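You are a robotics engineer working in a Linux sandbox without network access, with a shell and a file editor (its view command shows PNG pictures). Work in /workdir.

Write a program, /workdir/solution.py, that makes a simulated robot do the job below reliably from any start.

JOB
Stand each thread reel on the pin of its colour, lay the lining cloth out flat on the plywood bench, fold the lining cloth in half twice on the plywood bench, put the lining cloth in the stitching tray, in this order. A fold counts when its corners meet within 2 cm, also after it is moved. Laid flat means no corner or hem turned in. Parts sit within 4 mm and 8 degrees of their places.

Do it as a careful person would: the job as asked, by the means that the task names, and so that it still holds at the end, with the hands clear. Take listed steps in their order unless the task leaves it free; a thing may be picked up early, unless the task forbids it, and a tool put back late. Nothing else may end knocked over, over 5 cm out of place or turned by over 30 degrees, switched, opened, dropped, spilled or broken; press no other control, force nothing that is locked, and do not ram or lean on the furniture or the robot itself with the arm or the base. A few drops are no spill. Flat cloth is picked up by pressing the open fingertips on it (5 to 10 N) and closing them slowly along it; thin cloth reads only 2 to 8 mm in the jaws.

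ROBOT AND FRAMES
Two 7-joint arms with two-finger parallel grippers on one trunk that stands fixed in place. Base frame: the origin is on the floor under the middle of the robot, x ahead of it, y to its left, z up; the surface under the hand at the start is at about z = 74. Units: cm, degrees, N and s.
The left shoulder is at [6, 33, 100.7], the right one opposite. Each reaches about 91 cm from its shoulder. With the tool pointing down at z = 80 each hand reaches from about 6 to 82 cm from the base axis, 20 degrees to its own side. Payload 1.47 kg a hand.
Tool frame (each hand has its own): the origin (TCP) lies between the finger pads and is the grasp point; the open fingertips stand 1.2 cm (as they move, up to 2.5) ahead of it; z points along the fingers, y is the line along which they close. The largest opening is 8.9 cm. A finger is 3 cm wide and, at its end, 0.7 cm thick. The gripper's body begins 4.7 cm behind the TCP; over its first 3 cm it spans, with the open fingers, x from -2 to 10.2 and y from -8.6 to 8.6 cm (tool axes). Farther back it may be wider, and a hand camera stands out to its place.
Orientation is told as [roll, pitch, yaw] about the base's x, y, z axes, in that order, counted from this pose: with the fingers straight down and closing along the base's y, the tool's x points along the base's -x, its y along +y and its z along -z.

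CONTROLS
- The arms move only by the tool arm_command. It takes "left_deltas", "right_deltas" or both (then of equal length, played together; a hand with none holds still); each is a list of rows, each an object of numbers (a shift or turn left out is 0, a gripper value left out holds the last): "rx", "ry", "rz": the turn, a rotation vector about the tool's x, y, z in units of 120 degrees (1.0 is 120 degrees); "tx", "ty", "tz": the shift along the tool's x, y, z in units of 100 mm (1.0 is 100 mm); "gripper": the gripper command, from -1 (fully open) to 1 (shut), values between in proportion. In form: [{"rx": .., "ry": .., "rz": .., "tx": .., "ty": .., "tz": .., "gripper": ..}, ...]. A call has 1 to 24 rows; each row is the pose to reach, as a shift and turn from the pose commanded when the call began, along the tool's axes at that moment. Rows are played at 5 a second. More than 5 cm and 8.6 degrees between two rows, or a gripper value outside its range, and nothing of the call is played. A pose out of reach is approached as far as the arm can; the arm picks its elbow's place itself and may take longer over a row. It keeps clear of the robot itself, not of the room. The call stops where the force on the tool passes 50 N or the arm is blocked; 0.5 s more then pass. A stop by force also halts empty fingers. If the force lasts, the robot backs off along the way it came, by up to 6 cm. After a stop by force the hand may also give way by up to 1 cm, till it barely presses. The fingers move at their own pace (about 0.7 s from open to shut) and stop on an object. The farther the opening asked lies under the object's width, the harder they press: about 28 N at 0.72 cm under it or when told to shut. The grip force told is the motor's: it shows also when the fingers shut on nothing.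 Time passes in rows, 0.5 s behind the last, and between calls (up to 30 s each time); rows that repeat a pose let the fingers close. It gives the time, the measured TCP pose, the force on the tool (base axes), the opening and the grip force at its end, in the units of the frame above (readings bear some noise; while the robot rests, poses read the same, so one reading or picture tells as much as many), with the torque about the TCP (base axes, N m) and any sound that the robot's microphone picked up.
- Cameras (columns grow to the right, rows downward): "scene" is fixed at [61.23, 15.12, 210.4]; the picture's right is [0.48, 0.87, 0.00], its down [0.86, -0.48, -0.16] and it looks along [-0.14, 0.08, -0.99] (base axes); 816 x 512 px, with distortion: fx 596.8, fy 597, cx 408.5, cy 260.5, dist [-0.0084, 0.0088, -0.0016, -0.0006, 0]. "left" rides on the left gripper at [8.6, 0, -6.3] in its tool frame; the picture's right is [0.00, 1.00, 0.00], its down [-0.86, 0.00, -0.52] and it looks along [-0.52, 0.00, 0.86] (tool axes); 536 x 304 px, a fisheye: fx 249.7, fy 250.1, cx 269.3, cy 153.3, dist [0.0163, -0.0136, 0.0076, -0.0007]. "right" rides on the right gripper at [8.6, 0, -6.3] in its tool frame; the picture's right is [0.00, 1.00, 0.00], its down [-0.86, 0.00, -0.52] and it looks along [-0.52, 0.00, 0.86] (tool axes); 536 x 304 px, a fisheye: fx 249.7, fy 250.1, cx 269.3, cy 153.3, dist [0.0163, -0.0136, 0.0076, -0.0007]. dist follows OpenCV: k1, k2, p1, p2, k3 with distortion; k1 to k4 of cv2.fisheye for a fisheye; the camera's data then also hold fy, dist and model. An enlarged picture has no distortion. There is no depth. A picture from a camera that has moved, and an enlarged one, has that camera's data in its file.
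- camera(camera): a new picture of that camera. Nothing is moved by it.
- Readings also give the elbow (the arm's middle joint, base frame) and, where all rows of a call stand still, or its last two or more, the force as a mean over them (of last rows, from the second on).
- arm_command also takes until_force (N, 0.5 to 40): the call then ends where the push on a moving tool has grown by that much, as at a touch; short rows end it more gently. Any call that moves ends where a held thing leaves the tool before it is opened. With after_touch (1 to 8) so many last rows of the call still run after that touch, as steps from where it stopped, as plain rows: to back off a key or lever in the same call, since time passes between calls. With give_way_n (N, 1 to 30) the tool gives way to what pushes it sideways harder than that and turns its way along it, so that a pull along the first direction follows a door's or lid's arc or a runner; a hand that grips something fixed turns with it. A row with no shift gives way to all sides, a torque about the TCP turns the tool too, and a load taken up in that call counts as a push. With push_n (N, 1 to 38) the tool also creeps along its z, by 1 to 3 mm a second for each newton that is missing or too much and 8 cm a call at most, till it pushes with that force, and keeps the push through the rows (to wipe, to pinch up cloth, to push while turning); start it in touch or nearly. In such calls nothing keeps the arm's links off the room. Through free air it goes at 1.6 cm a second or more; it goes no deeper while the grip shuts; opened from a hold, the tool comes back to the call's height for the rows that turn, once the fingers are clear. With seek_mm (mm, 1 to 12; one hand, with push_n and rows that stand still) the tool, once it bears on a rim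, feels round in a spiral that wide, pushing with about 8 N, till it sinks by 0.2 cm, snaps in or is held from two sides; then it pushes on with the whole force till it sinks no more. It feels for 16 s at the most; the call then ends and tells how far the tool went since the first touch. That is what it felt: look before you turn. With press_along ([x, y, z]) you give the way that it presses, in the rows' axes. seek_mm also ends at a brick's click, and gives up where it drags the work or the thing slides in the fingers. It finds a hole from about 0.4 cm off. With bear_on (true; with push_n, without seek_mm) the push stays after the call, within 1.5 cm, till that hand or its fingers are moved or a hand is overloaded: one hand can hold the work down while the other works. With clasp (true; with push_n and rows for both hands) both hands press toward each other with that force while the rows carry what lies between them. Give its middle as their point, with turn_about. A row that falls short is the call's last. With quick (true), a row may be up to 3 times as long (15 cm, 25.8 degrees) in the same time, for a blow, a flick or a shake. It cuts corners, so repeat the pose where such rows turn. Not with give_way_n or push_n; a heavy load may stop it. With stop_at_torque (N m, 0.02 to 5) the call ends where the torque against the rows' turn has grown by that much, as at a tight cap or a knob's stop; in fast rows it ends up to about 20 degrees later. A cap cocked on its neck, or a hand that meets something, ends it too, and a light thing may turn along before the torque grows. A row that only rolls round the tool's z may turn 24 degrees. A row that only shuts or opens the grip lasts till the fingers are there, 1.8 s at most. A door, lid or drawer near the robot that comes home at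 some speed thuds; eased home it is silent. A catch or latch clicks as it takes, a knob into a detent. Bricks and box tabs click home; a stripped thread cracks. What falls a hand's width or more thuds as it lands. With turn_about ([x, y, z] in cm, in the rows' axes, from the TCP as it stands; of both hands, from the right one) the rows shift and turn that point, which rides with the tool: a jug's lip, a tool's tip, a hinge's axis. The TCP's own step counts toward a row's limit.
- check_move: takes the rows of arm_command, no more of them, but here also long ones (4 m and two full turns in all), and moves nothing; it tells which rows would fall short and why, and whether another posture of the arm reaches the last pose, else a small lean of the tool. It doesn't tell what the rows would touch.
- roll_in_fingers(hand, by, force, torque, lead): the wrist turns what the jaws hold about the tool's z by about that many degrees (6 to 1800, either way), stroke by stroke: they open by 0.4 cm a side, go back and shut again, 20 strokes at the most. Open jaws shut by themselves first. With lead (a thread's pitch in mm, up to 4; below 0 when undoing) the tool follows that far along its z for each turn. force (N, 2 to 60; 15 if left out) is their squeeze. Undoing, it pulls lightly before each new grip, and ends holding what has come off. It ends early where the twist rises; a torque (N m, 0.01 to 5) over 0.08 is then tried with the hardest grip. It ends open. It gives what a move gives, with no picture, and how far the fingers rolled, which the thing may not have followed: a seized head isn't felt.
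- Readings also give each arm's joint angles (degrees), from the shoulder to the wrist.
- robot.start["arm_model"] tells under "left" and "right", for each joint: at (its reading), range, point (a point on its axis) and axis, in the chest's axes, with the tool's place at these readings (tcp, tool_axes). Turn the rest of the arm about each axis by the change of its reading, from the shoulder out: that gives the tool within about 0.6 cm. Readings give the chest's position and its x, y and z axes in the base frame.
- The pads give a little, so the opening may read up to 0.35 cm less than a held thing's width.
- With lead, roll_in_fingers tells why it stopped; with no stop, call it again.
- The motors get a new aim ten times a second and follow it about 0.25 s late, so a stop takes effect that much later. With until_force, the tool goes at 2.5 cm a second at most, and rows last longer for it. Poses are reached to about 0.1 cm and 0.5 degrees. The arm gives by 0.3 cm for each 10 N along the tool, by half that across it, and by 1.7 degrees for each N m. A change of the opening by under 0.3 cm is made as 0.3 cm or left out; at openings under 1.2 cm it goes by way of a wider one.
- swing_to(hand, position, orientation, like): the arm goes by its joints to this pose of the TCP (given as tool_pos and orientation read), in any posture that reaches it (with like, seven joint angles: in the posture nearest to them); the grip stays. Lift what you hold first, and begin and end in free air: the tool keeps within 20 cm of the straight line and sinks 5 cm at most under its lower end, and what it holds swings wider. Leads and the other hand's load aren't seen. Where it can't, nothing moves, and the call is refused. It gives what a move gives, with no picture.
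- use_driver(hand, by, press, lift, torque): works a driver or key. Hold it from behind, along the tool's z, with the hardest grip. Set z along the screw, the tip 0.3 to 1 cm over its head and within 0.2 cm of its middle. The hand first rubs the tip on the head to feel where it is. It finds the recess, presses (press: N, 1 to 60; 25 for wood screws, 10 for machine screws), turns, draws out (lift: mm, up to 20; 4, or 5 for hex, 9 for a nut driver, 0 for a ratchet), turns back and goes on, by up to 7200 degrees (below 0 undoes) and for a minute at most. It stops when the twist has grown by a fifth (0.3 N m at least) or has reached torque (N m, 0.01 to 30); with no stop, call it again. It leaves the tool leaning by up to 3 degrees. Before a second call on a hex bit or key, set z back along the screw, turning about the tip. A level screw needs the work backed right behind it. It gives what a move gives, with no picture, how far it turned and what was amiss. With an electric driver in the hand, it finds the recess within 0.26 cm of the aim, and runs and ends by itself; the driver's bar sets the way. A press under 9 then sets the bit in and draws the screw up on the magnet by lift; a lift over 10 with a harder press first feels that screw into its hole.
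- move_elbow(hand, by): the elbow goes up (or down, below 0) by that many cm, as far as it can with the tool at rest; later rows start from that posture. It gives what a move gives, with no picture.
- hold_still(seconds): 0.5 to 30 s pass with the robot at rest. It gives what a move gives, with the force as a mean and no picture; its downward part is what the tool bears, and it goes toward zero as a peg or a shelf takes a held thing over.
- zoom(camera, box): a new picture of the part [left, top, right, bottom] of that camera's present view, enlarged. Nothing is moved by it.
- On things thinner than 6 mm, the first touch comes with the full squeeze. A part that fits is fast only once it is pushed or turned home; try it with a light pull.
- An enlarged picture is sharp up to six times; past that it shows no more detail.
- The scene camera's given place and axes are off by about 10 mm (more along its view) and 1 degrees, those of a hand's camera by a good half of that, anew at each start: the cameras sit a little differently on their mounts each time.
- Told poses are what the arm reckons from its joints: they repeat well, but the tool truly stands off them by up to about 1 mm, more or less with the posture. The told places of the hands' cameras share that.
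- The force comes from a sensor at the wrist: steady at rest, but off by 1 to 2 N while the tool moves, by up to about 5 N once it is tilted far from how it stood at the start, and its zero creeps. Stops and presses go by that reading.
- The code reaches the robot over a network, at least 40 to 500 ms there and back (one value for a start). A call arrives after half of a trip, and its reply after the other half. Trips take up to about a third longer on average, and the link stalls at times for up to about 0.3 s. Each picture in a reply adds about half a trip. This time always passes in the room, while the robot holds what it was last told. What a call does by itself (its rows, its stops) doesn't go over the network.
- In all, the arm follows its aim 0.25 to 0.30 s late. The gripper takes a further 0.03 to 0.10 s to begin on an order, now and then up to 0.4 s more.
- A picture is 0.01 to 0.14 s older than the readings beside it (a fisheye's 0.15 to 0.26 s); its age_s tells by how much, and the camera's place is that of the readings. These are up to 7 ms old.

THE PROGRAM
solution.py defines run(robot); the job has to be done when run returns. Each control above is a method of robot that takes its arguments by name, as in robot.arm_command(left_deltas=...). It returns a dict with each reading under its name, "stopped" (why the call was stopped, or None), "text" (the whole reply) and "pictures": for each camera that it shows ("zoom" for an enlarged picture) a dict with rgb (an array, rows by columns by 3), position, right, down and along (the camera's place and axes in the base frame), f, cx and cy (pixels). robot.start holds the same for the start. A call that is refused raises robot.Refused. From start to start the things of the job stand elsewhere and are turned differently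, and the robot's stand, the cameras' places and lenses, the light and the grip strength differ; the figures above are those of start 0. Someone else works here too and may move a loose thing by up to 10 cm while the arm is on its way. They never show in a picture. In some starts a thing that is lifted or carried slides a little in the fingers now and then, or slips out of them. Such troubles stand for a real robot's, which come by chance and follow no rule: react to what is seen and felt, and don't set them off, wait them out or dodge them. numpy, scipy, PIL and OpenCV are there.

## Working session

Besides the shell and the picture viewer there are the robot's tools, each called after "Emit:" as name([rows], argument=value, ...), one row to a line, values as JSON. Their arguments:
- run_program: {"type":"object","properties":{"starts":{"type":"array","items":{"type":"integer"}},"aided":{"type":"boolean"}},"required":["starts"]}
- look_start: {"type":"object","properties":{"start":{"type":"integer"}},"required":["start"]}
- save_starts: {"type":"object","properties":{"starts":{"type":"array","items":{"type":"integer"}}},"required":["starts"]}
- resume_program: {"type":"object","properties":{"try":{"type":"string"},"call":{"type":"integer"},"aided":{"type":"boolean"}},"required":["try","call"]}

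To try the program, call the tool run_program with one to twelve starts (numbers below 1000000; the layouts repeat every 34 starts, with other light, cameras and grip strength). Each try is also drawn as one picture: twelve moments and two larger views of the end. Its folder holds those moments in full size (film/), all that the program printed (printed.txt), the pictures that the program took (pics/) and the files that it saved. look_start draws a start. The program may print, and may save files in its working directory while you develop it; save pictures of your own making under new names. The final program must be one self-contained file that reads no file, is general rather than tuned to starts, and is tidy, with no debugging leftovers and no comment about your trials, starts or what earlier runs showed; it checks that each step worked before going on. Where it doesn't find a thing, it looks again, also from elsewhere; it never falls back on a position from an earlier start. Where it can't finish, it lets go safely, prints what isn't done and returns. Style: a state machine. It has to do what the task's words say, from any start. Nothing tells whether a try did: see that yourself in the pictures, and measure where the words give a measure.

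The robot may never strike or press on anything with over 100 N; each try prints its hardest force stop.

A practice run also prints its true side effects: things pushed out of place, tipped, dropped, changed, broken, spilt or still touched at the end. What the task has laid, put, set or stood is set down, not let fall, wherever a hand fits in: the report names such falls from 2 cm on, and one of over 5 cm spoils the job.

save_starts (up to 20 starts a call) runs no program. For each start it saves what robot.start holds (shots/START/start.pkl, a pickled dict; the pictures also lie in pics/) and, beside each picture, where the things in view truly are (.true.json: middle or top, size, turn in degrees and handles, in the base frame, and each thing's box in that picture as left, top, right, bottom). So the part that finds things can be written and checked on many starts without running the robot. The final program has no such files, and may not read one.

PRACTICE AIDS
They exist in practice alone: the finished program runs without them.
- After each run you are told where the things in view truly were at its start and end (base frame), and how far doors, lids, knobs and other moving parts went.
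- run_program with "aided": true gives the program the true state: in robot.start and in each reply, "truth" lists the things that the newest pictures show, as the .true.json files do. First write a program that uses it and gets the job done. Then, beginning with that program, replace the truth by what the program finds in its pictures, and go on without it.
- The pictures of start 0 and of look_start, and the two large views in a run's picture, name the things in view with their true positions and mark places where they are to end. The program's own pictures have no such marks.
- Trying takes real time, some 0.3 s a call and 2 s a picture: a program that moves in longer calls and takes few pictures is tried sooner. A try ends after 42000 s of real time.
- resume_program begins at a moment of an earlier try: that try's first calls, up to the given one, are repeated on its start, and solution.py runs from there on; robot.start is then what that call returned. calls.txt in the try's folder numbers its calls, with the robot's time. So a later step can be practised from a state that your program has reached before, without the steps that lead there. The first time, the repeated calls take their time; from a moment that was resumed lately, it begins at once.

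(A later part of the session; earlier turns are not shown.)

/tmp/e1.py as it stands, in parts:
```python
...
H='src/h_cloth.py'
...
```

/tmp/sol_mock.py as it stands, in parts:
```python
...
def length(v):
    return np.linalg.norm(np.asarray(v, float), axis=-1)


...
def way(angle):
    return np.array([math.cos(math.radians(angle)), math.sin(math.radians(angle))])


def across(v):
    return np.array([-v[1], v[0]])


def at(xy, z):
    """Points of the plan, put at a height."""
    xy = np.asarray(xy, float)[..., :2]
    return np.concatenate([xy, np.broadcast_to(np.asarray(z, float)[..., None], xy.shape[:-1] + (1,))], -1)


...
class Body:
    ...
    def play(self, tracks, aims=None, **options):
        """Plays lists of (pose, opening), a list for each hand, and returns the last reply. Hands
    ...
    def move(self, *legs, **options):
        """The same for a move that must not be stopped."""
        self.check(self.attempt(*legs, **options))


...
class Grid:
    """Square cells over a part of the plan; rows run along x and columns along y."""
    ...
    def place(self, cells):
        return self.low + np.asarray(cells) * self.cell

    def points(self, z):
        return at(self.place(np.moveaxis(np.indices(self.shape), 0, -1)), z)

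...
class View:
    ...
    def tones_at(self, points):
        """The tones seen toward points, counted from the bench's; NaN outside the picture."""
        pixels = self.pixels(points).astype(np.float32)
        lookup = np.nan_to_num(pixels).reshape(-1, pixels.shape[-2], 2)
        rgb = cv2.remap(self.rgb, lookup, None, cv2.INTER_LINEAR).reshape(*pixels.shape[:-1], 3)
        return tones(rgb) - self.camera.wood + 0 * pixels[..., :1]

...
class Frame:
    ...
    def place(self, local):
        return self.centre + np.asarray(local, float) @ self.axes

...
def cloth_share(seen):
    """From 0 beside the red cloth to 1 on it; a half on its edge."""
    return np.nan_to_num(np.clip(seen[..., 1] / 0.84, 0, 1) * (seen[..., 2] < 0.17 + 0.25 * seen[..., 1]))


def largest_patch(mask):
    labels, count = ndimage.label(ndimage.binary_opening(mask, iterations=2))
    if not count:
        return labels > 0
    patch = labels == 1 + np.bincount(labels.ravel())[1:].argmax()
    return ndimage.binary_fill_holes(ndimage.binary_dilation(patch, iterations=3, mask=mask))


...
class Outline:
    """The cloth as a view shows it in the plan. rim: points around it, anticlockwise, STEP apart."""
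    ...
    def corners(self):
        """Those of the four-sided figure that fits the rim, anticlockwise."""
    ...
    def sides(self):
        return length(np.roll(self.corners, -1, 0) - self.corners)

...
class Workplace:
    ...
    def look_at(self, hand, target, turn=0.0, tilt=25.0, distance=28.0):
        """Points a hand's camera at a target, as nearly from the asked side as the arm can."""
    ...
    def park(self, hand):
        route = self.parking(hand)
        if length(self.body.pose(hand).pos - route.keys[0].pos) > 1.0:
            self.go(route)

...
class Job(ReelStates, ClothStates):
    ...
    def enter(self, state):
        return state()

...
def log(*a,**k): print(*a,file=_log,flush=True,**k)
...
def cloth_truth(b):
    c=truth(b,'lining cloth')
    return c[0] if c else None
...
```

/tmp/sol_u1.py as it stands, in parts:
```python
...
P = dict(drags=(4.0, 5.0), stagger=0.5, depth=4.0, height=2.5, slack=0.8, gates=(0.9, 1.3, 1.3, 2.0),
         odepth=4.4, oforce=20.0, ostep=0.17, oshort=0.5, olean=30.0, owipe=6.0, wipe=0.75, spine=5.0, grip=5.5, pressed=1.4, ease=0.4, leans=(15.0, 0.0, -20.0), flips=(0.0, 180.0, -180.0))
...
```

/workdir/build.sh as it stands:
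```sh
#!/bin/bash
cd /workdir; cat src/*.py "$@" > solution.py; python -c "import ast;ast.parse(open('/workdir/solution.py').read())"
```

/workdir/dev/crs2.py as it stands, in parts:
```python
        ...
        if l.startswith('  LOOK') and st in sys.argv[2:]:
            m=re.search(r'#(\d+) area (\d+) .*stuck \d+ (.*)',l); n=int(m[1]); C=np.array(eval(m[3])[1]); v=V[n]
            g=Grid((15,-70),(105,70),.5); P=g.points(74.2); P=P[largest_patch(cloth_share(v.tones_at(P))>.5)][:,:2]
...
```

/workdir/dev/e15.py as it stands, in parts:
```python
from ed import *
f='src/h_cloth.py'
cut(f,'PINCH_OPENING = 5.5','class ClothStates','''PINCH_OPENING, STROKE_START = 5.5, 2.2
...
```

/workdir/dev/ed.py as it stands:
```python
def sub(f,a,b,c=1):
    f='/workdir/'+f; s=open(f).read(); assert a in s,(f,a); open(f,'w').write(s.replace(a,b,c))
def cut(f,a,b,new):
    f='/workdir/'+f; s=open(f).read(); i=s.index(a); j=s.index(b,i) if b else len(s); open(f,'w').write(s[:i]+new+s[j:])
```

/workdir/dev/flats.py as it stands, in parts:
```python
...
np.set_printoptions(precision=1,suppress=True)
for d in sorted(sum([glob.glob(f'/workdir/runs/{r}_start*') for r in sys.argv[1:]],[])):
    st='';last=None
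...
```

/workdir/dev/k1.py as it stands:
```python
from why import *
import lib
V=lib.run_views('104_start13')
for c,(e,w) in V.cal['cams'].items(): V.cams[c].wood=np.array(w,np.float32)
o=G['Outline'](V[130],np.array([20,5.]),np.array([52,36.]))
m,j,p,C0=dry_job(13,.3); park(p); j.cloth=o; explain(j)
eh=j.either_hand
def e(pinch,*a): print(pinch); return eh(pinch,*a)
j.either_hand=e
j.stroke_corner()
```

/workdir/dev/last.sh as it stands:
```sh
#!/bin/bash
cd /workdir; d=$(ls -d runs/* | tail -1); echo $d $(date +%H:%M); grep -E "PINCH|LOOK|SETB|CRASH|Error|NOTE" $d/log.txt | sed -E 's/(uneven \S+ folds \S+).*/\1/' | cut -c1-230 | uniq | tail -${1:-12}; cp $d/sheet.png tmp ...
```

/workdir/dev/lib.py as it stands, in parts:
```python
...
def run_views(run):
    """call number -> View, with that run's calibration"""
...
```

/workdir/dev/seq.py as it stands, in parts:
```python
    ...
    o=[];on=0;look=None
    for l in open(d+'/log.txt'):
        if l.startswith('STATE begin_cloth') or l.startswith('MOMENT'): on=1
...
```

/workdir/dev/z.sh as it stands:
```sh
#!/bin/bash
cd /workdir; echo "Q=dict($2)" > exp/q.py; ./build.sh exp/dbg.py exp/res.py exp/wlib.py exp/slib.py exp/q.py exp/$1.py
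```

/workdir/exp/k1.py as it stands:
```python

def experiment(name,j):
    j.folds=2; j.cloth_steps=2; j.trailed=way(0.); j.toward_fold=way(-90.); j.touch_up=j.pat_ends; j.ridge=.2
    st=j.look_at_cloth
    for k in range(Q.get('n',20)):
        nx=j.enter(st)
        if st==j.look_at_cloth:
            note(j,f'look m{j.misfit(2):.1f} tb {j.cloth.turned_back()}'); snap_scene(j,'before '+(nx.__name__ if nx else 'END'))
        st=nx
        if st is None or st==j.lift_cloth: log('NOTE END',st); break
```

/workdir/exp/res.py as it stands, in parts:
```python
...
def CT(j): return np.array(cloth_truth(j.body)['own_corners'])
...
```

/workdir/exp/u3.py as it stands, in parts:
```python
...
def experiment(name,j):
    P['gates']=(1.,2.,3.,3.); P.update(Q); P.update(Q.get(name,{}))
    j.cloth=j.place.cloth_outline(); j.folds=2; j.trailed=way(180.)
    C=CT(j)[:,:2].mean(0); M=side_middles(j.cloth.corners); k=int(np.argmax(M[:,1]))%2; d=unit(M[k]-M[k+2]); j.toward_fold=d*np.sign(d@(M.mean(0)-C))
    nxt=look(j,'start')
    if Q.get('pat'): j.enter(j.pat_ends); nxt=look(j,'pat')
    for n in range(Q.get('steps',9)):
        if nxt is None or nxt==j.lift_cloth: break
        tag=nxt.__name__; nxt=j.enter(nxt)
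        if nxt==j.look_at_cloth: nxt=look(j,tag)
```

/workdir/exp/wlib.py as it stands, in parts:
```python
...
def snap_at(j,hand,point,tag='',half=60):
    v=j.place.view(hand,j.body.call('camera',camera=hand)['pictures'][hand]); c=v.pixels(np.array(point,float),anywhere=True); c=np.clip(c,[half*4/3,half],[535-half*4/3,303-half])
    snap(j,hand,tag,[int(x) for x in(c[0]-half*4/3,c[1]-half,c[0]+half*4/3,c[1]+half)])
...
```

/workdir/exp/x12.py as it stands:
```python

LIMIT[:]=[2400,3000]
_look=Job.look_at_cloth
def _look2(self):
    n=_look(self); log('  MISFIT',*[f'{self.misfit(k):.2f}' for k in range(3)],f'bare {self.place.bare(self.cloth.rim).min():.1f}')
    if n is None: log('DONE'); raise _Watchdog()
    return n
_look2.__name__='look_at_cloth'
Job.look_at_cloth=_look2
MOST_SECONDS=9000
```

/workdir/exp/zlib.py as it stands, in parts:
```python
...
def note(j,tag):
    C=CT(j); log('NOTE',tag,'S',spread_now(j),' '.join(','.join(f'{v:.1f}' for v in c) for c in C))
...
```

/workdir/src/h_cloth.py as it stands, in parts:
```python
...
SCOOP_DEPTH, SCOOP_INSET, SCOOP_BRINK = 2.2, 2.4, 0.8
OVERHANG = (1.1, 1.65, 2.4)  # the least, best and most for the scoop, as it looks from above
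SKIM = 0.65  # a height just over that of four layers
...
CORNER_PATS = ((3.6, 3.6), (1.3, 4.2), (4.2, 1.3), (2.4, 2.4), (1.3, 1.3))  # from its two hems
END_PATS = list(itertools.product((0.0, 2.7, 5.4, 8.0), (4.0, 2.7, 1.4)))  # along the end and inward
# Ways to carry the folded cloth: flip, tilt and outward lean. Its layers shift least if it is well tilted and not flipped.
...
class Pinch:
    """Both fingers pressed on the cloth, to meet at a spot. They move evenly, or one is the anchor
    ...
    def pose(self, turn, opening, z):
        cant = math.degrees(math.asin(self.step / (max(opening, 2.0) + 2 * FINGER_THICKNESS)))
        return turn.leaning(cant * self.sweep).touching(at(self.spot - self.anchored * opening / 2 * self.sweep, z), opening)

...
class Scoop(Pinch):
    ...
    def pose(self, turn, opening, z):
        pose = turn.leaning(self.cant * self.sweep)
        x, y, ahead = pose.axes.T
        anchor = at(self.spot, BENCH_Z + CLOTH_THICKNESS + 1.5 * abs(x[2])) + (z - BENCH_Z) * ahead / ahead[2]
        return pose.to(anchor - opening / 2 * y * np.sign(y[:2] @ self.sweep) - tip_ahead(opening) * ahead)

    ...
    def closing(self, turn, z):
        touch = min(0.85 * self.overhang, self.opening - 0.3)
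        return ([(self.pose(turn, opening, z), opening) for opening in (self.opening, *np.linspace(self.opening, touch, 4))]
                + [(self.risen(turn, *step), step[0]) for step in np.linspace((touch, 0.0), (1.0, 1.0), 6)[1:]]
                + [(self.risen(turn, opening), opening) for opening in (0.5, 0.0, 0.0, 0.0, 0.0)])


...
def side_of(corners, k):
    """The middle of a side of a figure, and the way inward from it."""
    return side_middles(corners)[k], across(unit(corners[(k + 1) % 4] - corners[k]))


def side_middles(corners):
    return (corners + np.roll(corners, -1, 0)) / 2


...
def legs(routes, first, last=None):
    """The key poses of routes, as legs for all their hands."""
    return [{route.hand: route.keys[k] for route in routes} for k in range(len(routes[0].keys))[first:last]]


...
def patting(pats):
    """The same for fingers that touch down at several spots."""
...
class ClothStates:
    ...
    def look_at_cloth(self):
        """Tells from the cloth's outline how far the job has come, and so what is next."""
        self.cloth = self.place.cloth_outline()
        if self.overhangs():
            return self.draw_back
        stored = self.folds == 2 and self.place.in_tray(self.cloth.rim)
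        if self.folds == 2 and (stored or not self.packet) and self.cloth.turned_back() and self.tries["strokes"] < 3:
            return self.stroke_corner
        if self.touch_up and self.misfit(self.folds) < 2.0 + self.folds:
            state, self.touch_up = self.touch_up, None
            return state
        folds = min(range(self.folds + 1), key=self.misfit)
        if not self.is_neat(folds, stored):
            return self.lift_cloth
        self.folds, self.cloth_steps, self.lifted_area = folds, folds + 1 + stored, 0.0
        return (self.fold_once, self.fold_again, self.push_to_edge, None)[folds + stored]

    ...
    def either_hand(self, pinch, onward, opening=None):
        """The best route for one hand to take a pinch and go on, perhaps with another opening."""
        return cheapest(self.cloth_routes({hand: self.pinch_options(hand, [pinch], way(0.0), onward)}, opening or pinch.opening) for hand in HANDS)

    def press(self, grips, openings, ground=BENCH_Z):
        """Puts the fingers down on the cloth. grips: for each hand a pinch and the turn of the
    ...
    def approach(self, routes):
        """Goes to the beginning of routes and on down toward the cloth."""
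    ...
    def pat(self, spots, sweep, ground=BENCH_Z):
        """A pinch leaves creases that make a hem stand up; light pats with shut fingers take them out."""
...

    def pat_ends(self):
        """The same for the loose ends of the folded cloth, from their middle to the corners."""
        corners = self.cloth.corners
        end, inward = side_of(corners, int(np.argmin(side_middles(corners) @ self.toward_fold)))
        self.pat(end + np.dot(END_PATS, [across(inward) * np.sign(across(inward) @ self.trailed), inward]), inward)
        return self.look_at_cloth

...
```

View /workdir/tmp/a.png

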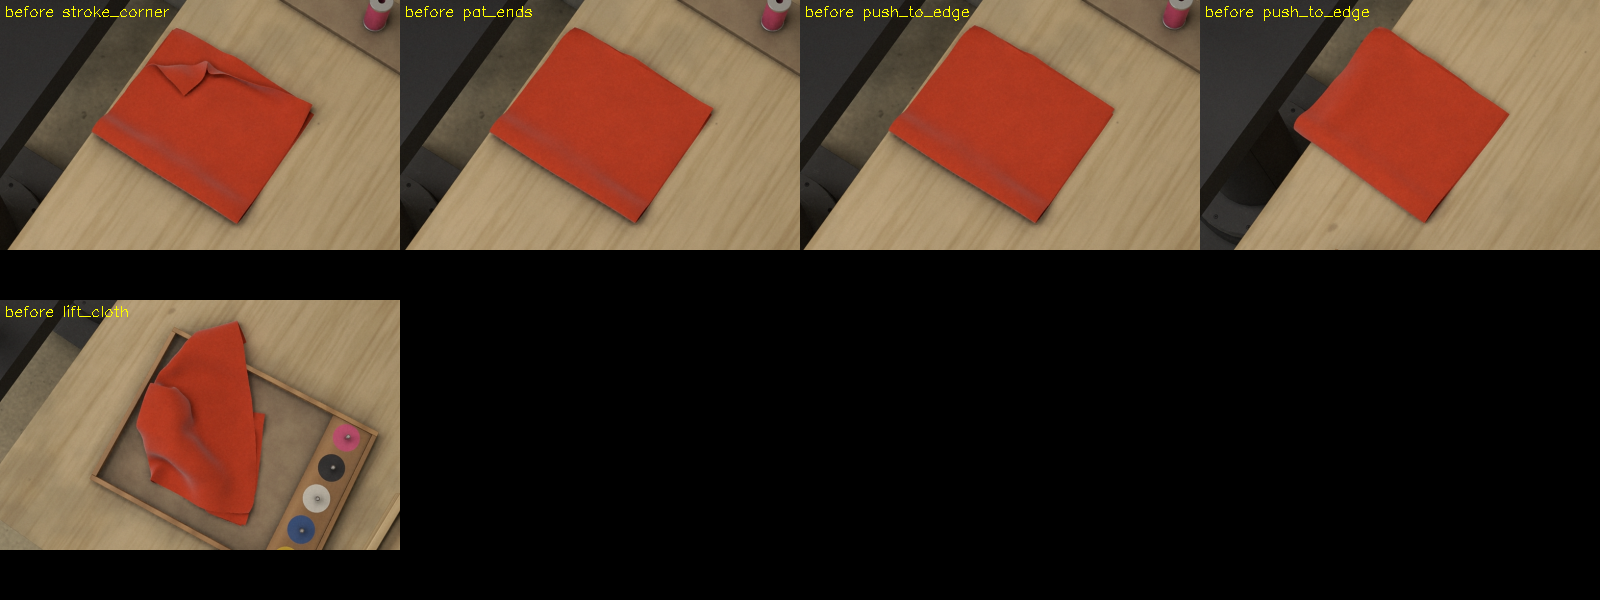

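```bash
cd /workdir; grep -n -A22 "^def find_front" src/e_find.py; cd dev; cat > ov2.py <<'E'
from lib import *
def edge_seen(v,y0,x0):
    out=[]
    for ys in (np.arange(y0[0]-3.5,y0[0]-1,.2),np.arange(y0[1]+1,y0[1]+3.5,.2)):
        xs=np.arange(x0-1.5,x0+1.5,.02); P=np.stack([*np.meshgrid(xs,ys,indexing='ij'),np.full((len(xs),len(ys)),74.)],-1)
        T=np.nanmean(v.tones_at(P)[...,0],1); T=np.exp(T); d=np.gradient(ndimage.gaussian_filter1d(T,3)); out.append(xs[np.nanargmax(np.nan_to_num(d))])
    return np.array(out)
for d in sorted(sum((glob.glob(f'/workdir/runs/{r}_start*') for r in sys.argv[1:]),[])):
    V=run_views(d.split('/')[-1])
    for c,(e,w) in V.cal['cams'].items(): V.cams[c].wood=np.array(w,np.float32)
    st=''; E=19.5 if V.cal['corner'][0]<22 else 24.5
    for l in open(d+'/log.txt'):
        if l.startswith('STATE') and 'look_at' not in l: st=l.split()[1]
        if l.startswith('  LOOK') and st in('pat_ends','push_to_edge'):
            m=re.search(r'#(\d+) area (\d+) .*stuck \d+ (.*)',l); n=int(m[1]); C=np.array(eval(m[3])[1])
            if length(C[:,None]-C).max()>4 or int(m[2])>500: continue
            v=V[n]; g=Grid((15,-70),(105,70),.5); P=g.points(74.2); P=P[largest_patch(cloth_share(v.tones_at(P))>.5)][:,:2]
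            o=Outline(v,P.min(0)-4,P.max(0)+4); c=o.corners[length(o.corners-C[:,:2].mean(0)).argmin()]
            near=o.rim[o.rim[:,0]<E+4]
            print(d.split('_start')[-1],n,st[:4],'outline',f'{E-c[0]:.2f}','true',E-C[:,0],'z',C[:,2]-74,'edge',edge_seen(v,(o.rim[:,1].min(),o.rim[:,1].max()),E)-E,'w',o.sides.round(1)[np.argmin(side_middles(o.corners)[:,0])])
E
python ov2.py 104 106 2>&1 | grep -v -i warn | cut -c1-150 | head -60
```

```text
62:def find_front(view, corner):
63-    """The bench's front edge, more exactly: where the tone of the wood ends."""
64-    grid = Grid(corner + [-2.0, 25.0], corner + [2.0, 95.0], 0.1)
65-    seen = view.tones_at(grid.points(BENCH_Z))
66-    changed = (length(seen - seen[-1]) > 0.25)[:, likeness(seen[-1], "wood") > 0.5]
67-    beyond = np.flatnonzero(2 * changed.sum(1) > changed.shape[1])
68-    return np.array([grid.place(beyond.max() + 0.5)[0], corner[1]]) if len(beyond) else corner
69-
70-
71-def find_board(views, low, high, tray):
72-    """The reel board: a strip a little darker than the wood around it. None if it isn't seen."""
73-    grid = Grid(low, high, 0.5)
74-    off_tray = (np.abs(tray.local(grid.points(0.0))) - TRAY_HALF).max(-1) > 5.0
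75-    slopes = 0.0
76-    for view in views:
77-        seen = view.tones_at(grid.points(BENCH_Z + BOARD_THICKNESS))
78-        brown = ndimage.binary_erosion(off_tray & (length(seen[..., 1:]) < 0.14))
79-        lightness = cv2.GaussianBlur(np.nan_to_num(seen[..., 0]), (0, 0), 1.0)
80-        slopes = slopes + np.clip(np.gradient(lightness), -0.04, 0.04) * brown / len(views)
81-    cells = Grid((-18.0, -18.0), (18.1, 18.1), grid.cell).points(0.0)
82-    best, found = 0.008, None
83-    for yaw in np.arange(0.0, 180.0, 3.0):
84-        frame = Frame(np.zeros(2), yaw)
11 235 pat_ outline -0.42 true [-0.9 -0.5 -0.5 -2.6] z [1.4 0.1 0.2 1.1] edge [-0.14 -0.14] w 19.1
11 244 push outline 1.41 true [2.1 1.3 1.3 0.9] z [-0.5 -1.7 -1.6  0.4] edge [-0.14 -0.1 ] w 18.6
11 253 push outline 1.33 true [2.4 0.6 0.7 1.7] z [-2.1 -3.1 -3.  -0.8] edge [-0.14 -0.1 ] w 18.6
13 265 pat_ outline -0.41 true [-0.5 -0.6 -0.7 -0.6] z [0.2 0.1 0.1 0.2] edge [0.08 0.06] w 19.1
13 275 push outline 1.56 true [2.  1.8 1.8 1.9] z [-1.1 -1.3 -1.2 -1.2] edge [0.08 0.08] w 18.8
13 284 push outline 0.31 true [1.7 1.4 1.4 1.5] z [-2.6 -2.8 -2.7 -2.7] edge [0.08 0.08] w 18.6
25 132 pat_ outline -0.08 true [-0.4 -0.2 -0.5 -0.3] z [0.7 0.1 0.1 0.6] edge [-1.2  -0.12] w 19.3
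25 141 push outline 1.63 true [2.4 1.3 1.2 2.3] z [-1.  -2.  -1.8 -1. ] edge [-0.16 -1.12] w 18.9
26 313 pat_ outline -1.03 true [-1.3 -1.7 -1.5 -2.5] z [0.1 1.6 1.7 0.1] edge [-0.    0.08] w 19.2
26 323 push outline 1.19 true [ 0.5  1.2  1.5 -0.5] z [-0.2  1.1  1.   0.1] edge [-0.04  0.04] w 18.3
26 335 push outline 2.36 true [ 0.7  1.7  2.1 -0.1] z [-0.4  0.6  0.3  0.1] edge [-0.06  0.02] w 19.7
30 176 pat_ outline -0.74 true [-0.9 -0.6 -0.7 -0.8] z [1.3 0.1 0.3 0.3] edge [0.16 0.08] w 18.8
30 185 push outline 0.75 true [2.2 1.  1.5 1.5] z [-1.1 -2.1 -1.6 -1.5] edge [0.14 0.06] w 18.1
32 155 pat_ outline -1.19 true [-1.2 -1.  -1.1 -1.3] z [0.7 0.1 0.1 0.7] edge [0.22 0.14] w 19.1
32 165 push outline 0.50 true [0.3 0.4 0.3 0.2] z [0.8 0.  0.1 0.7] edge [0.2  0.14] w 18.6
32 174 push outline 0.66 true [0.6 0.7 0.6 0.4] z [0.8 0.  0.1 0.7] edge [0.2  0.14] w 17.9
8 212 pat_ outline 0.08 true [-0.6 -0.4 -0.2 -0.2] z [0.2 0.3 0.3 0.1] edge [-0.02  0.04] w 18.8
8 221 push outline 1.90 true [1.4 1.5 1.8 1.6] z [-0.4 -0.3 -0.3 -0.6] edge [-0.02  0.04] w 18.3
Traceback (most recent call last):
  File "/workdir/dev/ov2.py", line 9, in <module>
    V=run_views(d.split('/')[-1])
  File "/workdir/dev/lib.py", line 10, in run_views
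    cams={c:Camera(c,loadpic(f'{D}/pics/000_{c}.png')) for c in('scene','left','right')}
                     ~~~~~~~^^^^^^^^^^^^^^^^^^^^^^^^^
  File "/workdir/dev/common.py", line 25, in loadpic
    p=json.load(open(f[:-4]+'.json')); p['rgb']=cv2.imread(f)[...,::-1].copy()
                ~~~~^^^^^^^^^^^^^^^^
FileNotFoundError: [Errno 2] No such file or directory: '/workdir/runs/106_start13/pics/000_scene.json'
```

```bash
cd /workdir; python - <<'E'
import sys; sys.path.insert(0,'dev')
from ed import *
sub('src/h_cloth.py','OVERHANG = (1.1, 1.65, 2.4)  # the least, best and most for the scoop, as it looks from above','OVERHANG = (0.8, 1.25, 1.75)  # the least, best and most for the scoop; with more, the lowest layers droop')
sub('src/h_cloth.py','touch = min(0.85 * self.overhang, self.opening - 0.3)','touch = (SCOOP_BRINK + 0.4) / way(self.cant)[0]')
sub('exp/k1.py','j.trailed=way(0.)','j.trailed=way(180.)')
E
dev/z.sh k1 "n=20"; echo ok
```

```text
ok
```

Emit:
resume_program(try="104_start13", call=130, aided=true)

```text
start 13: the program ran to its end; ended at 432 s after 86 calls; force stops 0; side effects: none; picture: runs/107_start13/film.png
truly, at the start (base frame, cm): stitching tray middle [56.1, -23.8, 76.7], turned -84.0 degrees; thread reel middle [45.4, 55.4, 76.8], turned -98.0 degrees; thread reel middle [53.4, 29.1, 76.8], turned -127.0 degrees; thread reel middle [46.7, 44.2, 77.7], turned -91.0 degrees; thread reel middle [52.9, 44.1, 77.7], turned -91.0 degrees; thread reel middle [33.0, 28.0, 76.8], turned 43.0 degrees; lining cloth middle [50.4, 11.6, 76.1], its own corners [[56.4, 17.8, 74.1], [61.0, 7.3, 74.1], [47.2, 0.1, 74.1], [38.3, 22.3, 74.1]], 28% lying open; plywood bench top [64.5, 5.7, 74.0], turned -90.0 degrees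; stitching tray top [52.7, -24.1, 74.5], turned -84.0 degrees; reel board middle [46.7, 44.2, 74.4], turned -91.0 degrees
truly, at the end (base frame, cm): stitching tray middle [56.1, -23.8, 76.7], turned -84.0 degrees; thread reel middle [45.4, 55.4, 76.8], turned -98.0 degrees; thread reel middle [58.3, 53.9, 76.8], turned -98.0 degrees; thread reel middle [46.7, 44.2, 77.7], turned -91.0 degrees; thread reel middle [52.9, 44.1, 77.7], turned -91.0 degrees; thread reel middle [52.1, 54.0, 76.8], turned 80.0 degrees; lining cloth middle [52.1, -25.4, 74.9], its own corners [[64.0, -32.2, 74.7], [63.0, -31.0, 76.1], [63.7, -31.8, 75.0], [63.9, -31.6, 74.8]], 26% lying open; plywood bench top [64.5, 5.7, 74.0], turned -90.0 degrees; stitching tray top [52.7, -24.1, 74.5], turned -84.0 degrees; reel board middle [46.7, 44.2, 74.4], turned -91.0 degrees
```

```bash
cd /workdir; dev/last.sh 30 | grep -v LOOK
```

```text
runs/107_start13 12:34
NOTE look m0.9 tb True S 9.6 25.4,29.4,74.1 31.7,22.4,74.6 25.7,29.9,74.2 25.4,29.0,74.2 76.4 [2.97, 3.52]
NOTE look m0.5 tb False S 2.1 25.4,29.4,74.1 26.3,28.9,75.8 25.6,30.0,74.2 25.4,29.0,74.2 76.0 [0.0, 3.52]
NOTE look m0.6 tb False S 2.0 25.5,29.6,74.1 26.2,29.1,75.7 25.7,30.1,74.1 25.5,29.2,74.2 76.0 [0.0, 0.0]
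NOTE look m0.4 tb False S 2.8 23.4,20.9,73.0 23.2,19.6,75.5 22.8,20.6,74.1 23.3,20.4,73.1 75.5 [7.96, 0.0]
NOTE look m0.5 tb False S 2.4 23.4,16.9,73.6 23.5,15.5,75.6 23.1,16.6,74.1 23.3,16.5,73.6 75.6 [7.96, 7.96]
  PINCH right spot [25.18 14.33] in -5 ridge True open 2.5487566181919377 F 5.0 h85 lean [ 1. 16.] -> w 0.35
  NOTE jaw over 1.4 S 0.7 up [0.8 1.4 1.3 1.3] x [2.3 2.  2.5 2.1] y [-0.   0.1  0.   0. ]
NOTE look m0.4 tb False S 2.1 63.6,-32.3,74.7 62.7,-31.1,76.1 63.4,-32.0,74.9 63.5,-31.8,74.7 76.4 [7.96, 2.97]
NOTE look m0.4 tb False S 2.1 64.0,-32.2,74.7 63.0,-31.0,76.1 63.7,-31.8,75.0 63.9,-31.6,74.8 76.4 [7.96, 0.0]
NOTE END None
```

View /workdir/tmp/a.png

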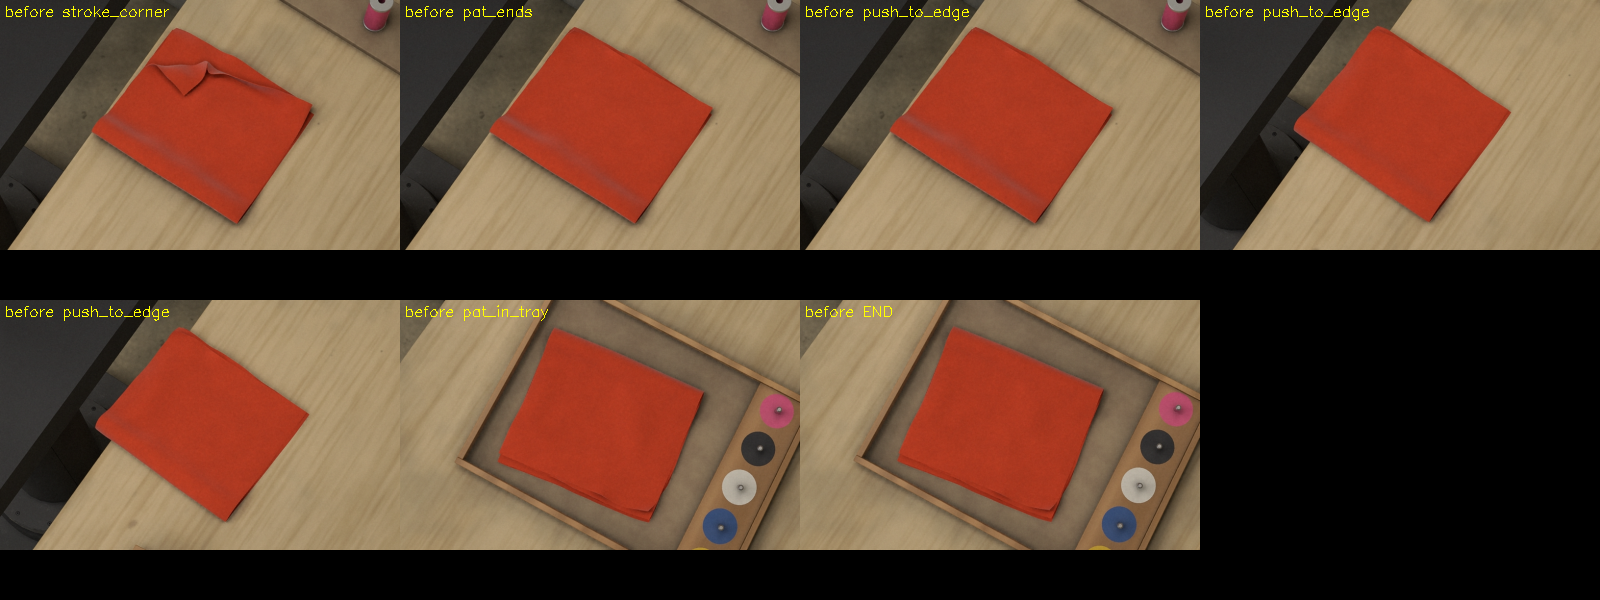

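```bash
cd /workdir; cat > exp/k2.py <<'E'

def side_look(j,tag):
    C=CT(j); c=at(C[:,:2].mean(0)+[2,-1.5],74.5); j.place.park('right')
    j.place.look_at('left',c,tilt=25.,distance=24.); snap_at(j,'left',c,tag,55)
def pats(j,spots,sweep,force,hold,tag):
    ps=[Pinch(np.array(s),sweep,0.,force,most_tilt=28.) for s in spots]; out=[]
    for route in j.either_hand(ps[0],patting(ps)):
        h,turn=route.hand,route.note[1]; j.approach([route]); aims,H=j.press({h:route.note},{h:0.})
        for k,p in enumerate(ps):
            tr=[(p.pose(turn,0.,z),None) for z in (76.6,74.9,74.4,*[H[h]]*hold,74.9,76.6)]
            j.body.play({h:tr[4*(k==0):]},aims); aims={h:tr[-1][0]}
            out.append(f"{CT(j)[1,2]-74:.1f}/{cloth_truth(j.body)['top_z']-74:.1f}")
        j.body.move(*legs([route],-1)); log('NOTE',tag,h,turn.lean,*out)
    note(j,tag)
def experiment(name,j):
    j.folds=2; j.cloth_steps=2; j.trailed=way(180.); j.toward_fold=way(-90.); j.ridge=.2
    j.enter(j.enter(j.look_at_cloth)); note(j,'stroked'); side_look(j,'stroked')
    c=np.array([25.6,29.8]); A,B=way(0.),way(-90.)
    pats(j,[c+a*A+b*B for a in(4.2,1.5) for b in(6.5,5.2,3.9,2.6,1.8,1.,.3)],B,7.,2,'light'); side_look(j,'light')
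    pats(j,[c+a*A+b*B for a in(1.,) for b in(5.2,3.9,2.6,1.8,1.)],B,22.,2,'hard'); 
    pats(j,[c+a*A+b*B for a in(1.,) for b in(3.9,2.6,1.8,1.)],B,7.,10,'long'); side_look(j,'long')
E
dev/z.sh k2 "n=20"; echo ok
```

```text
ok
```

Emit:
resume_program(try="104_start13", call=130, aided=true)

```text
start 13: the program ran to its end; ended at 308 s after 29 calls; force stops 0; side effects: none; picture: runs/108_start13/film.png
truly, at the start (base frame, cm): stitching tray middle [56.1, -23.8, 76.7], turned -84.0 degrees; thread reel middle [45.4, 55.4, 76.8], turned -98.0 degrees; thread reel middle [53.4, 29.1, 76.8], turned -127.0 degrees; thread reel middle [46.7, 44.2, 77.7], turned -91.0 degrees; thread reel middle [52.9, 44.1, 77.7], turned -91.0 degrees; thread reel middle [33.0, 28.0, 76.8], turned 43.0 degrees; lining cloth middle [50.4, 11.6, 76.1], its own corners [[56.4, 17.8, 74.1], [61.0, 7.3, 74.1], [47.2, 0.1, 74.1], [38.3, 22.3, 74.1]], 28% lying open; plywood bench top [64.5, 5.7, 74.0], turned -90.0 degrees; stitching tray top [52.7, -24.1, 74.5], turned -84.0 degrees; reel board middle [46.7, 44.2, 74.4], turned -91.0 degrees
truly, at the end (base frame, cm): stitching tray middle [56.1, -23.8, 76.7], turned -84.0 degrees; thread reel middle [45.4, 55.4, 76.8], turned -98.0 degrees; thread reel middle [58.3, 53.9, 76.8], turned -98.0 degrees; thread reel middle [46.7, 44.2, 77.7], turned -91.0 degrees; thread reel middle [52.9, 44.1, 77.7], turned -91.0 degrees; thread reel middle [52.1, 54.0, 76.8], turned 80.0 degrees; lining cloth middle [35.5, 20.9, 74.3], its own corners [[25.4, 29.4, 74.1], [26.3, 28.9, 75.8], [25.6, 29.9, 74.1], [25.4, 29.0, 74.2]], 25% lying open; plywood bench top [64.5, 5.7, 74.0], turned -90.0 degrees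; stitching tray top [52.7, -24.1, 74.5], turned -84.0 degrees; reel board middle [46.7, 44.2, 74.4], turned -91.0 degrees
0]}
    ~~~~~~~~~~~^^^^^^^^^^^^^^^^^^^^^^^^
  File "solution.py", line 554, in play
    reply = self.call("arm_command", **rows, **options)
  File "solution.py", line 2656, in _logged
    try: r=_call(self,control,**a)
           ~~~~~^^^^^^^^^^^^^^^^^^
  File "solution.py", line 384, in call
    reply = getattr(self.robot, control)(**arguments)
           ~~~~~~~~~~~~^^
Refused: row 1 steps farther than a row can; nothing moved
```

```bash
cd /workdir; dev/last.sh 30 | grep -v LOOK
```

```text
runs/108_start13 12:36
NOTE stroked S 1.9 25.4,29.4,74.1 26.2,29.0,75.7 25.7,30.0,74.2 25.4,29.0,74.2 76.0 [0.0, 3.52]
CRASH Traceback (most recent call last):
```

View /workdir/tmp/a.png

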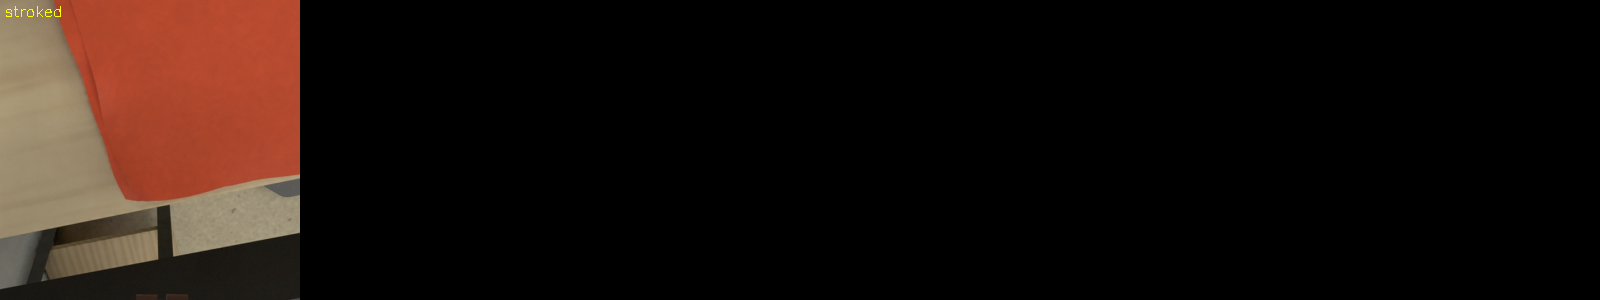

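```bash
cd /workdir; grep -E "^ +C " runs/108_start13/log.txt | awk '{print $3,$7}' | tail -9 | tr '\n' '|'; python - <<'E'
import sys; sys.path.insert(0,'dev')
from ed import *
sub('exp/k2.py',"side_look(j,'stroked')","")
sub('exp/k2.py',"""[c+a*A+b*B for a in(4.2,1.5) for b in(6.5,5.2,3.9,2.6,1.8,1.,.3)],B,7.,2,'light'); side_look(j,'light')""","""[c+a*A+b*B for a,s in((1.3,1),(4.,-1),(6.7,1)) for b in(9.1,7.8,6.5,5.2,3.9,2.6)[::s]],B,7.,2,'light')""")
sub('exp/k2.py',"""(5.2,3.9,2.6,1.8,1.)],B,22.""","""(6.5,5.2,3.9,2.6,1.3)],B,25.""")
sub('exp/k2.py',"""(3.9,2.6,1.8,1.)],B,7.,10,'long'); side_look(j,'long')""","""(6.5,5.2,3.9,2.6)],B,3.,10,'long')""")
E
dev/z.sh k2 "n=20"; echo ok
```

```text
26.2,29.0,75.7 76.0|26.2,29.1,75.7 76.0|26.2,29.0,75.7 76.0|26.3,29.0,75.7 76.0|26.3,28.9,75.9 76.0|26.3,28.9,75.9 76.0|26.3,28.9,75.9 76.0|26.3,28.9,75.8 76.0|26.3,28.9,75.8 76.0|ok
```

Emit:
resume_program(try="104_start13", call=130, aided=true)

```text
start 13: the program ran to its end; ended at 366 s after 55 calls; force stops 0; side effects: none; picture: runs/109_start13/film.png
truly, at the start (base frame, cm): stitching tray middle [56.1, -23.8, 76.7], turned -84.0 degrees; thread reel middle [45.4, 55.4, 76.8], turned -98.0 degrees; thread reel middle [53.4, 29.1, 76.8], turned -127.0 degrees; thread reel middle [46.7, 44.2, 77.7], turned -91.0 degrees; thread reel middle [52.9, 44.1, 77.7], turned -91.0 degrees; thread reel middle [33.0, 28.0, 76.8], turned 43.0 degrees; lining cloth middle [50.4, 11.6, 76.1], its own corners [[56.4, 17.8, 74.1], [61.0, 7.3, 74.1], [47.2, 0.1, 74.1], [38.3, 22.3, 74.1]], 28% lying open; plywood bench top [64.5, 5.7, 74.0], turned -90.0 degrees; stitching tray top [52.7, -24.1, 74.5], turned -84.0 degrees; reel board middle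 [46.7, 44.2, 74.4], turned -91.0 degrees
truly, at the end (base frame, cm): stitching tray middle [56.1, -23.8, 76.7], turned -84.0 degrees; thread reel middle [45.4, 55.4, 76.8], turned -98.0 degrees; thread reel middle [58.3, 53.9, 76.8], turned -98.0 degrees; thread reel middle [46.7, 44.2, 77.7], turned -91.0 degrees; thread reel middle [52.9, 44.1, 77.7], turned -91.0 degrees; thread reel middle [52.1, 54.0, 76.8], turned 80.0 degrees; lining cloth middle [35.5, 21.0, 74.3], its own corners [[25.4, 29.7, 74.1], [25.9, 29.4, 75.6], [25.7, 30.4, 74.1], [25.4, 29.3, 74.2]], 26% lying open; plywood bench top [64.5, 5.7, 74.0], turned -90.0 degrees; stitching tray top [52.7, -24.1, 74.5], turned -84.0 degrees; reel board middle [46.7, 44.2, 74.4], turned -91.0 degrees
```

```bash
cd /workdir; dev/last.sh 30 | grep -v LOOK; grep -E "STATE (lift|pat_c|fold|lay)|LOOK|PINCH" runs/104_start13/log.txt | head -24 | sed -E 's/sides.*stuck//' | cut -c1-190
```

```text
runs/109_start13 12:40
NOTE stroked S 1.9 25.4,29.4,74.1 26.2,29.0,75.7 25.7,30.0,74.2 25.4,29.0,74.2 76.0 [0.0, 3.52]
NOTE light right (np.float64(-7.0), np.float64(-0.0)) 1.7/2.0 1.7/2.0 1.8/2.0 1.9/2.0 1.8/2.0 1.8/2.0 1.8/2.0 1.8/2.0 1.8/2.0 1.8/2.0 1.8/2.0 1.8/2.0 1.8/2.0 1.8/2.0 1.8/2.0 1.8/2.0 1.8/2.0 1.8/2.0
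NOTE light S 2.1 25.4,29.5,74.1 26.2,29.0,75.8 25.7,30.1,74.1 25.4,29.1,74.2 76.0 [0.0, 0.0]
NOTE hard right (np.float64(-7.0), np.float64(-0.0)) 1.8/2.0 1.8/2.0 1.8/2.0 1.7/2.0 1.6/2.0
NOTE hard S 1.8 25.4,29.7,74.1 25.9,29.4,75.6 25.7,30.4,74.1 25.4,29.3,74.2 76.0 [0.0, 0.0]
NOTE long right (np.float64(-7.0), np.float64(-0.0)) 1.6/2.0 1.6/2.0 1.6/2.0 1.6/2.0
NOTE long S 1.8 25.4,29.7,74.1 25.9,29.4,75.6 25.7,30.4,74.1 25.4,29.3,74.2 76.0 [0.0, 0.0]
  LOOK #42 area 429  0 (0.28, [[56.4, 17.8, 74.1], [61.0, 7.3, 74.1], [47.2, 0.1, 74.1], [38.3, 22.3, 74.1]])
STATE lift_cloth
  PINCH right spot [46.07  4.21] in 73 ridge False open 5.5 F 10.0 h-17 lean [ 0. -0.] -> w 0.2
  PINCH left spot [41.53 18.8 ] in -21 ridge False open 5.5 F 10.0 h69 lean [-3. -7.] -> w 0.2
STATE lay_cloth
  LOOK #61 area 1544  0 (0.96, [[70.9, 34.3, 74.5], [73.1, -2.6, 74.3], [30.4, -1.1, 74.1], [28.2, 31.3, 74.1]])
STATE pat_corners
  LOOK #100 area 1565  0 (0.98, [[70.9, 34.3, 74.4], [73.0, -2.7, 74.3], [30.2, -3.9, 74.7], [27.8, 31.2, 74.1]])
STATE fold_once
  PINCH right spot [51.14 -1.61] in -177 ridge True open 5.0 F 10.0 h-87 lean [ 0. -0.] -> w 0.2
  PINCH left spot [49.56 31.04] in -177 ridge True open 5.0 F 10.0 h93 lean [-0.  0.] -> w 0.2
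  LOOK #117 area 808  0 (0.52, [[25.2, 30.4, 74.1], [24.9, -7.0, 74.1], [25.3, -6.6, 74.8], [25.4, 30.0, 74.2]])
STATE fold_again
  PINCH left spot [35.65 -2.66] in 90 ridge False open 5.9 F 20.0 h0 lean [-7. -0.] -> w 0.35
  LOOK #130 area 398  0 (0.25, [[25.4, 29.4, 74.1], [31.7, 22.4, 74.6], [25.7, 29.9, 74.2], [25.4, 29.0, 74.2]])
  LOOK #144 area 399  0 (0.26, [[25.5, 29.6, 74.1], [30.5, 21.1, 74.3], [25.4, 30.1, 74.2], [25.5, 29.2, 74.2]])
STATE lift_cloth
  PINCH right spot [42.45 15.16] in 180 ridge True open 5.0 F 10.0 h-90 lean [ 0. 16.] -> w 0.55
  PINCH left spot [42.41 27.41] in -162 ridge True open 5.0 F 10.0 h108 lean [-0.  0.] -> w 0.68
STATE lay_cloth
  LOOK #163 area 594  1 (0.38, [[47.5, 10.0, 74.6], [54.3, 22.7, 74.4], [56.3, 28.8, 74.5], [41.4, 5.3, 74.9]])
STATE lift_cloth
  PINCH right spot [45.86  4.85] in -33 ridge False open 5.5 F 10.0 h-123 lean [-0. -0.] -> w 0.2
  PINCH left spot [59.48 25.48] in -19 ridge False open 5.5 F 10.0 h71 lean [0. 0.] -> w 0.15cp: cannot stat 'runs/109_start13/sheet.png': No such file or directory
```

```bash
cd /workdir; python - <<'E'
import sys; sys.path.insert(0,'dev')
from ed import *
sub('src/h_cloth.py','END_PATS = list(itertools.product((0.0, 2.7, 5.4, 8.0), (4.0, 2.7, 1.4)))  # along the end and inward','END_PATS = list(itertools.product((0.0, 0.29, 0.58, 0.87), (4.0, 2.7, 1.4)))  # shares of half the end, and cm inward')
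sub('src/h_cloth.py','''        end, inward = side_of(corners, int(np.argmin(side_middles(corners) @ self.toward_fold)))
        self.pat(end + np.dot(END_PATS, [across(inward) * np.sign(across(inward) @ self.trailed), inward]), inward)
''','''        k = int(np.argmin(side_middles(corners) @ self.toward_fold))
        end, inward = side_of(corners, k)
        half = max(corners[[k, k - 3]] - end, key=lambda half: half @ self.trailed)
        self.pat(end + np.dot(END_PATS, [half, inward]), inward)
''')
E
cp -r src old/src_110; ./build.sh exp/dbg.py; cp solution.py /tmp/sol_mock.py; ./build.sh exp/dbg.py exp/quick.py exp/x12.py; cd dev; (SOL=/tmp/sol_mock.py FIRST="(0,1)" OMP_NUM_THREADS=1 setsid nice -n 19 python dry12.py 2 4 6 8 9 10 11 12 14 15 16 17 19 21 22 24 25 26 27 28 29 30 31 33 0 1 3 5 13 18 20 23 32 7 > /tmp/mall.txt 2>&1 &); sleep 12; cut -c1-300 /tmp/mall.txt
```

```text
bash: line 107: setsid: command not found
```

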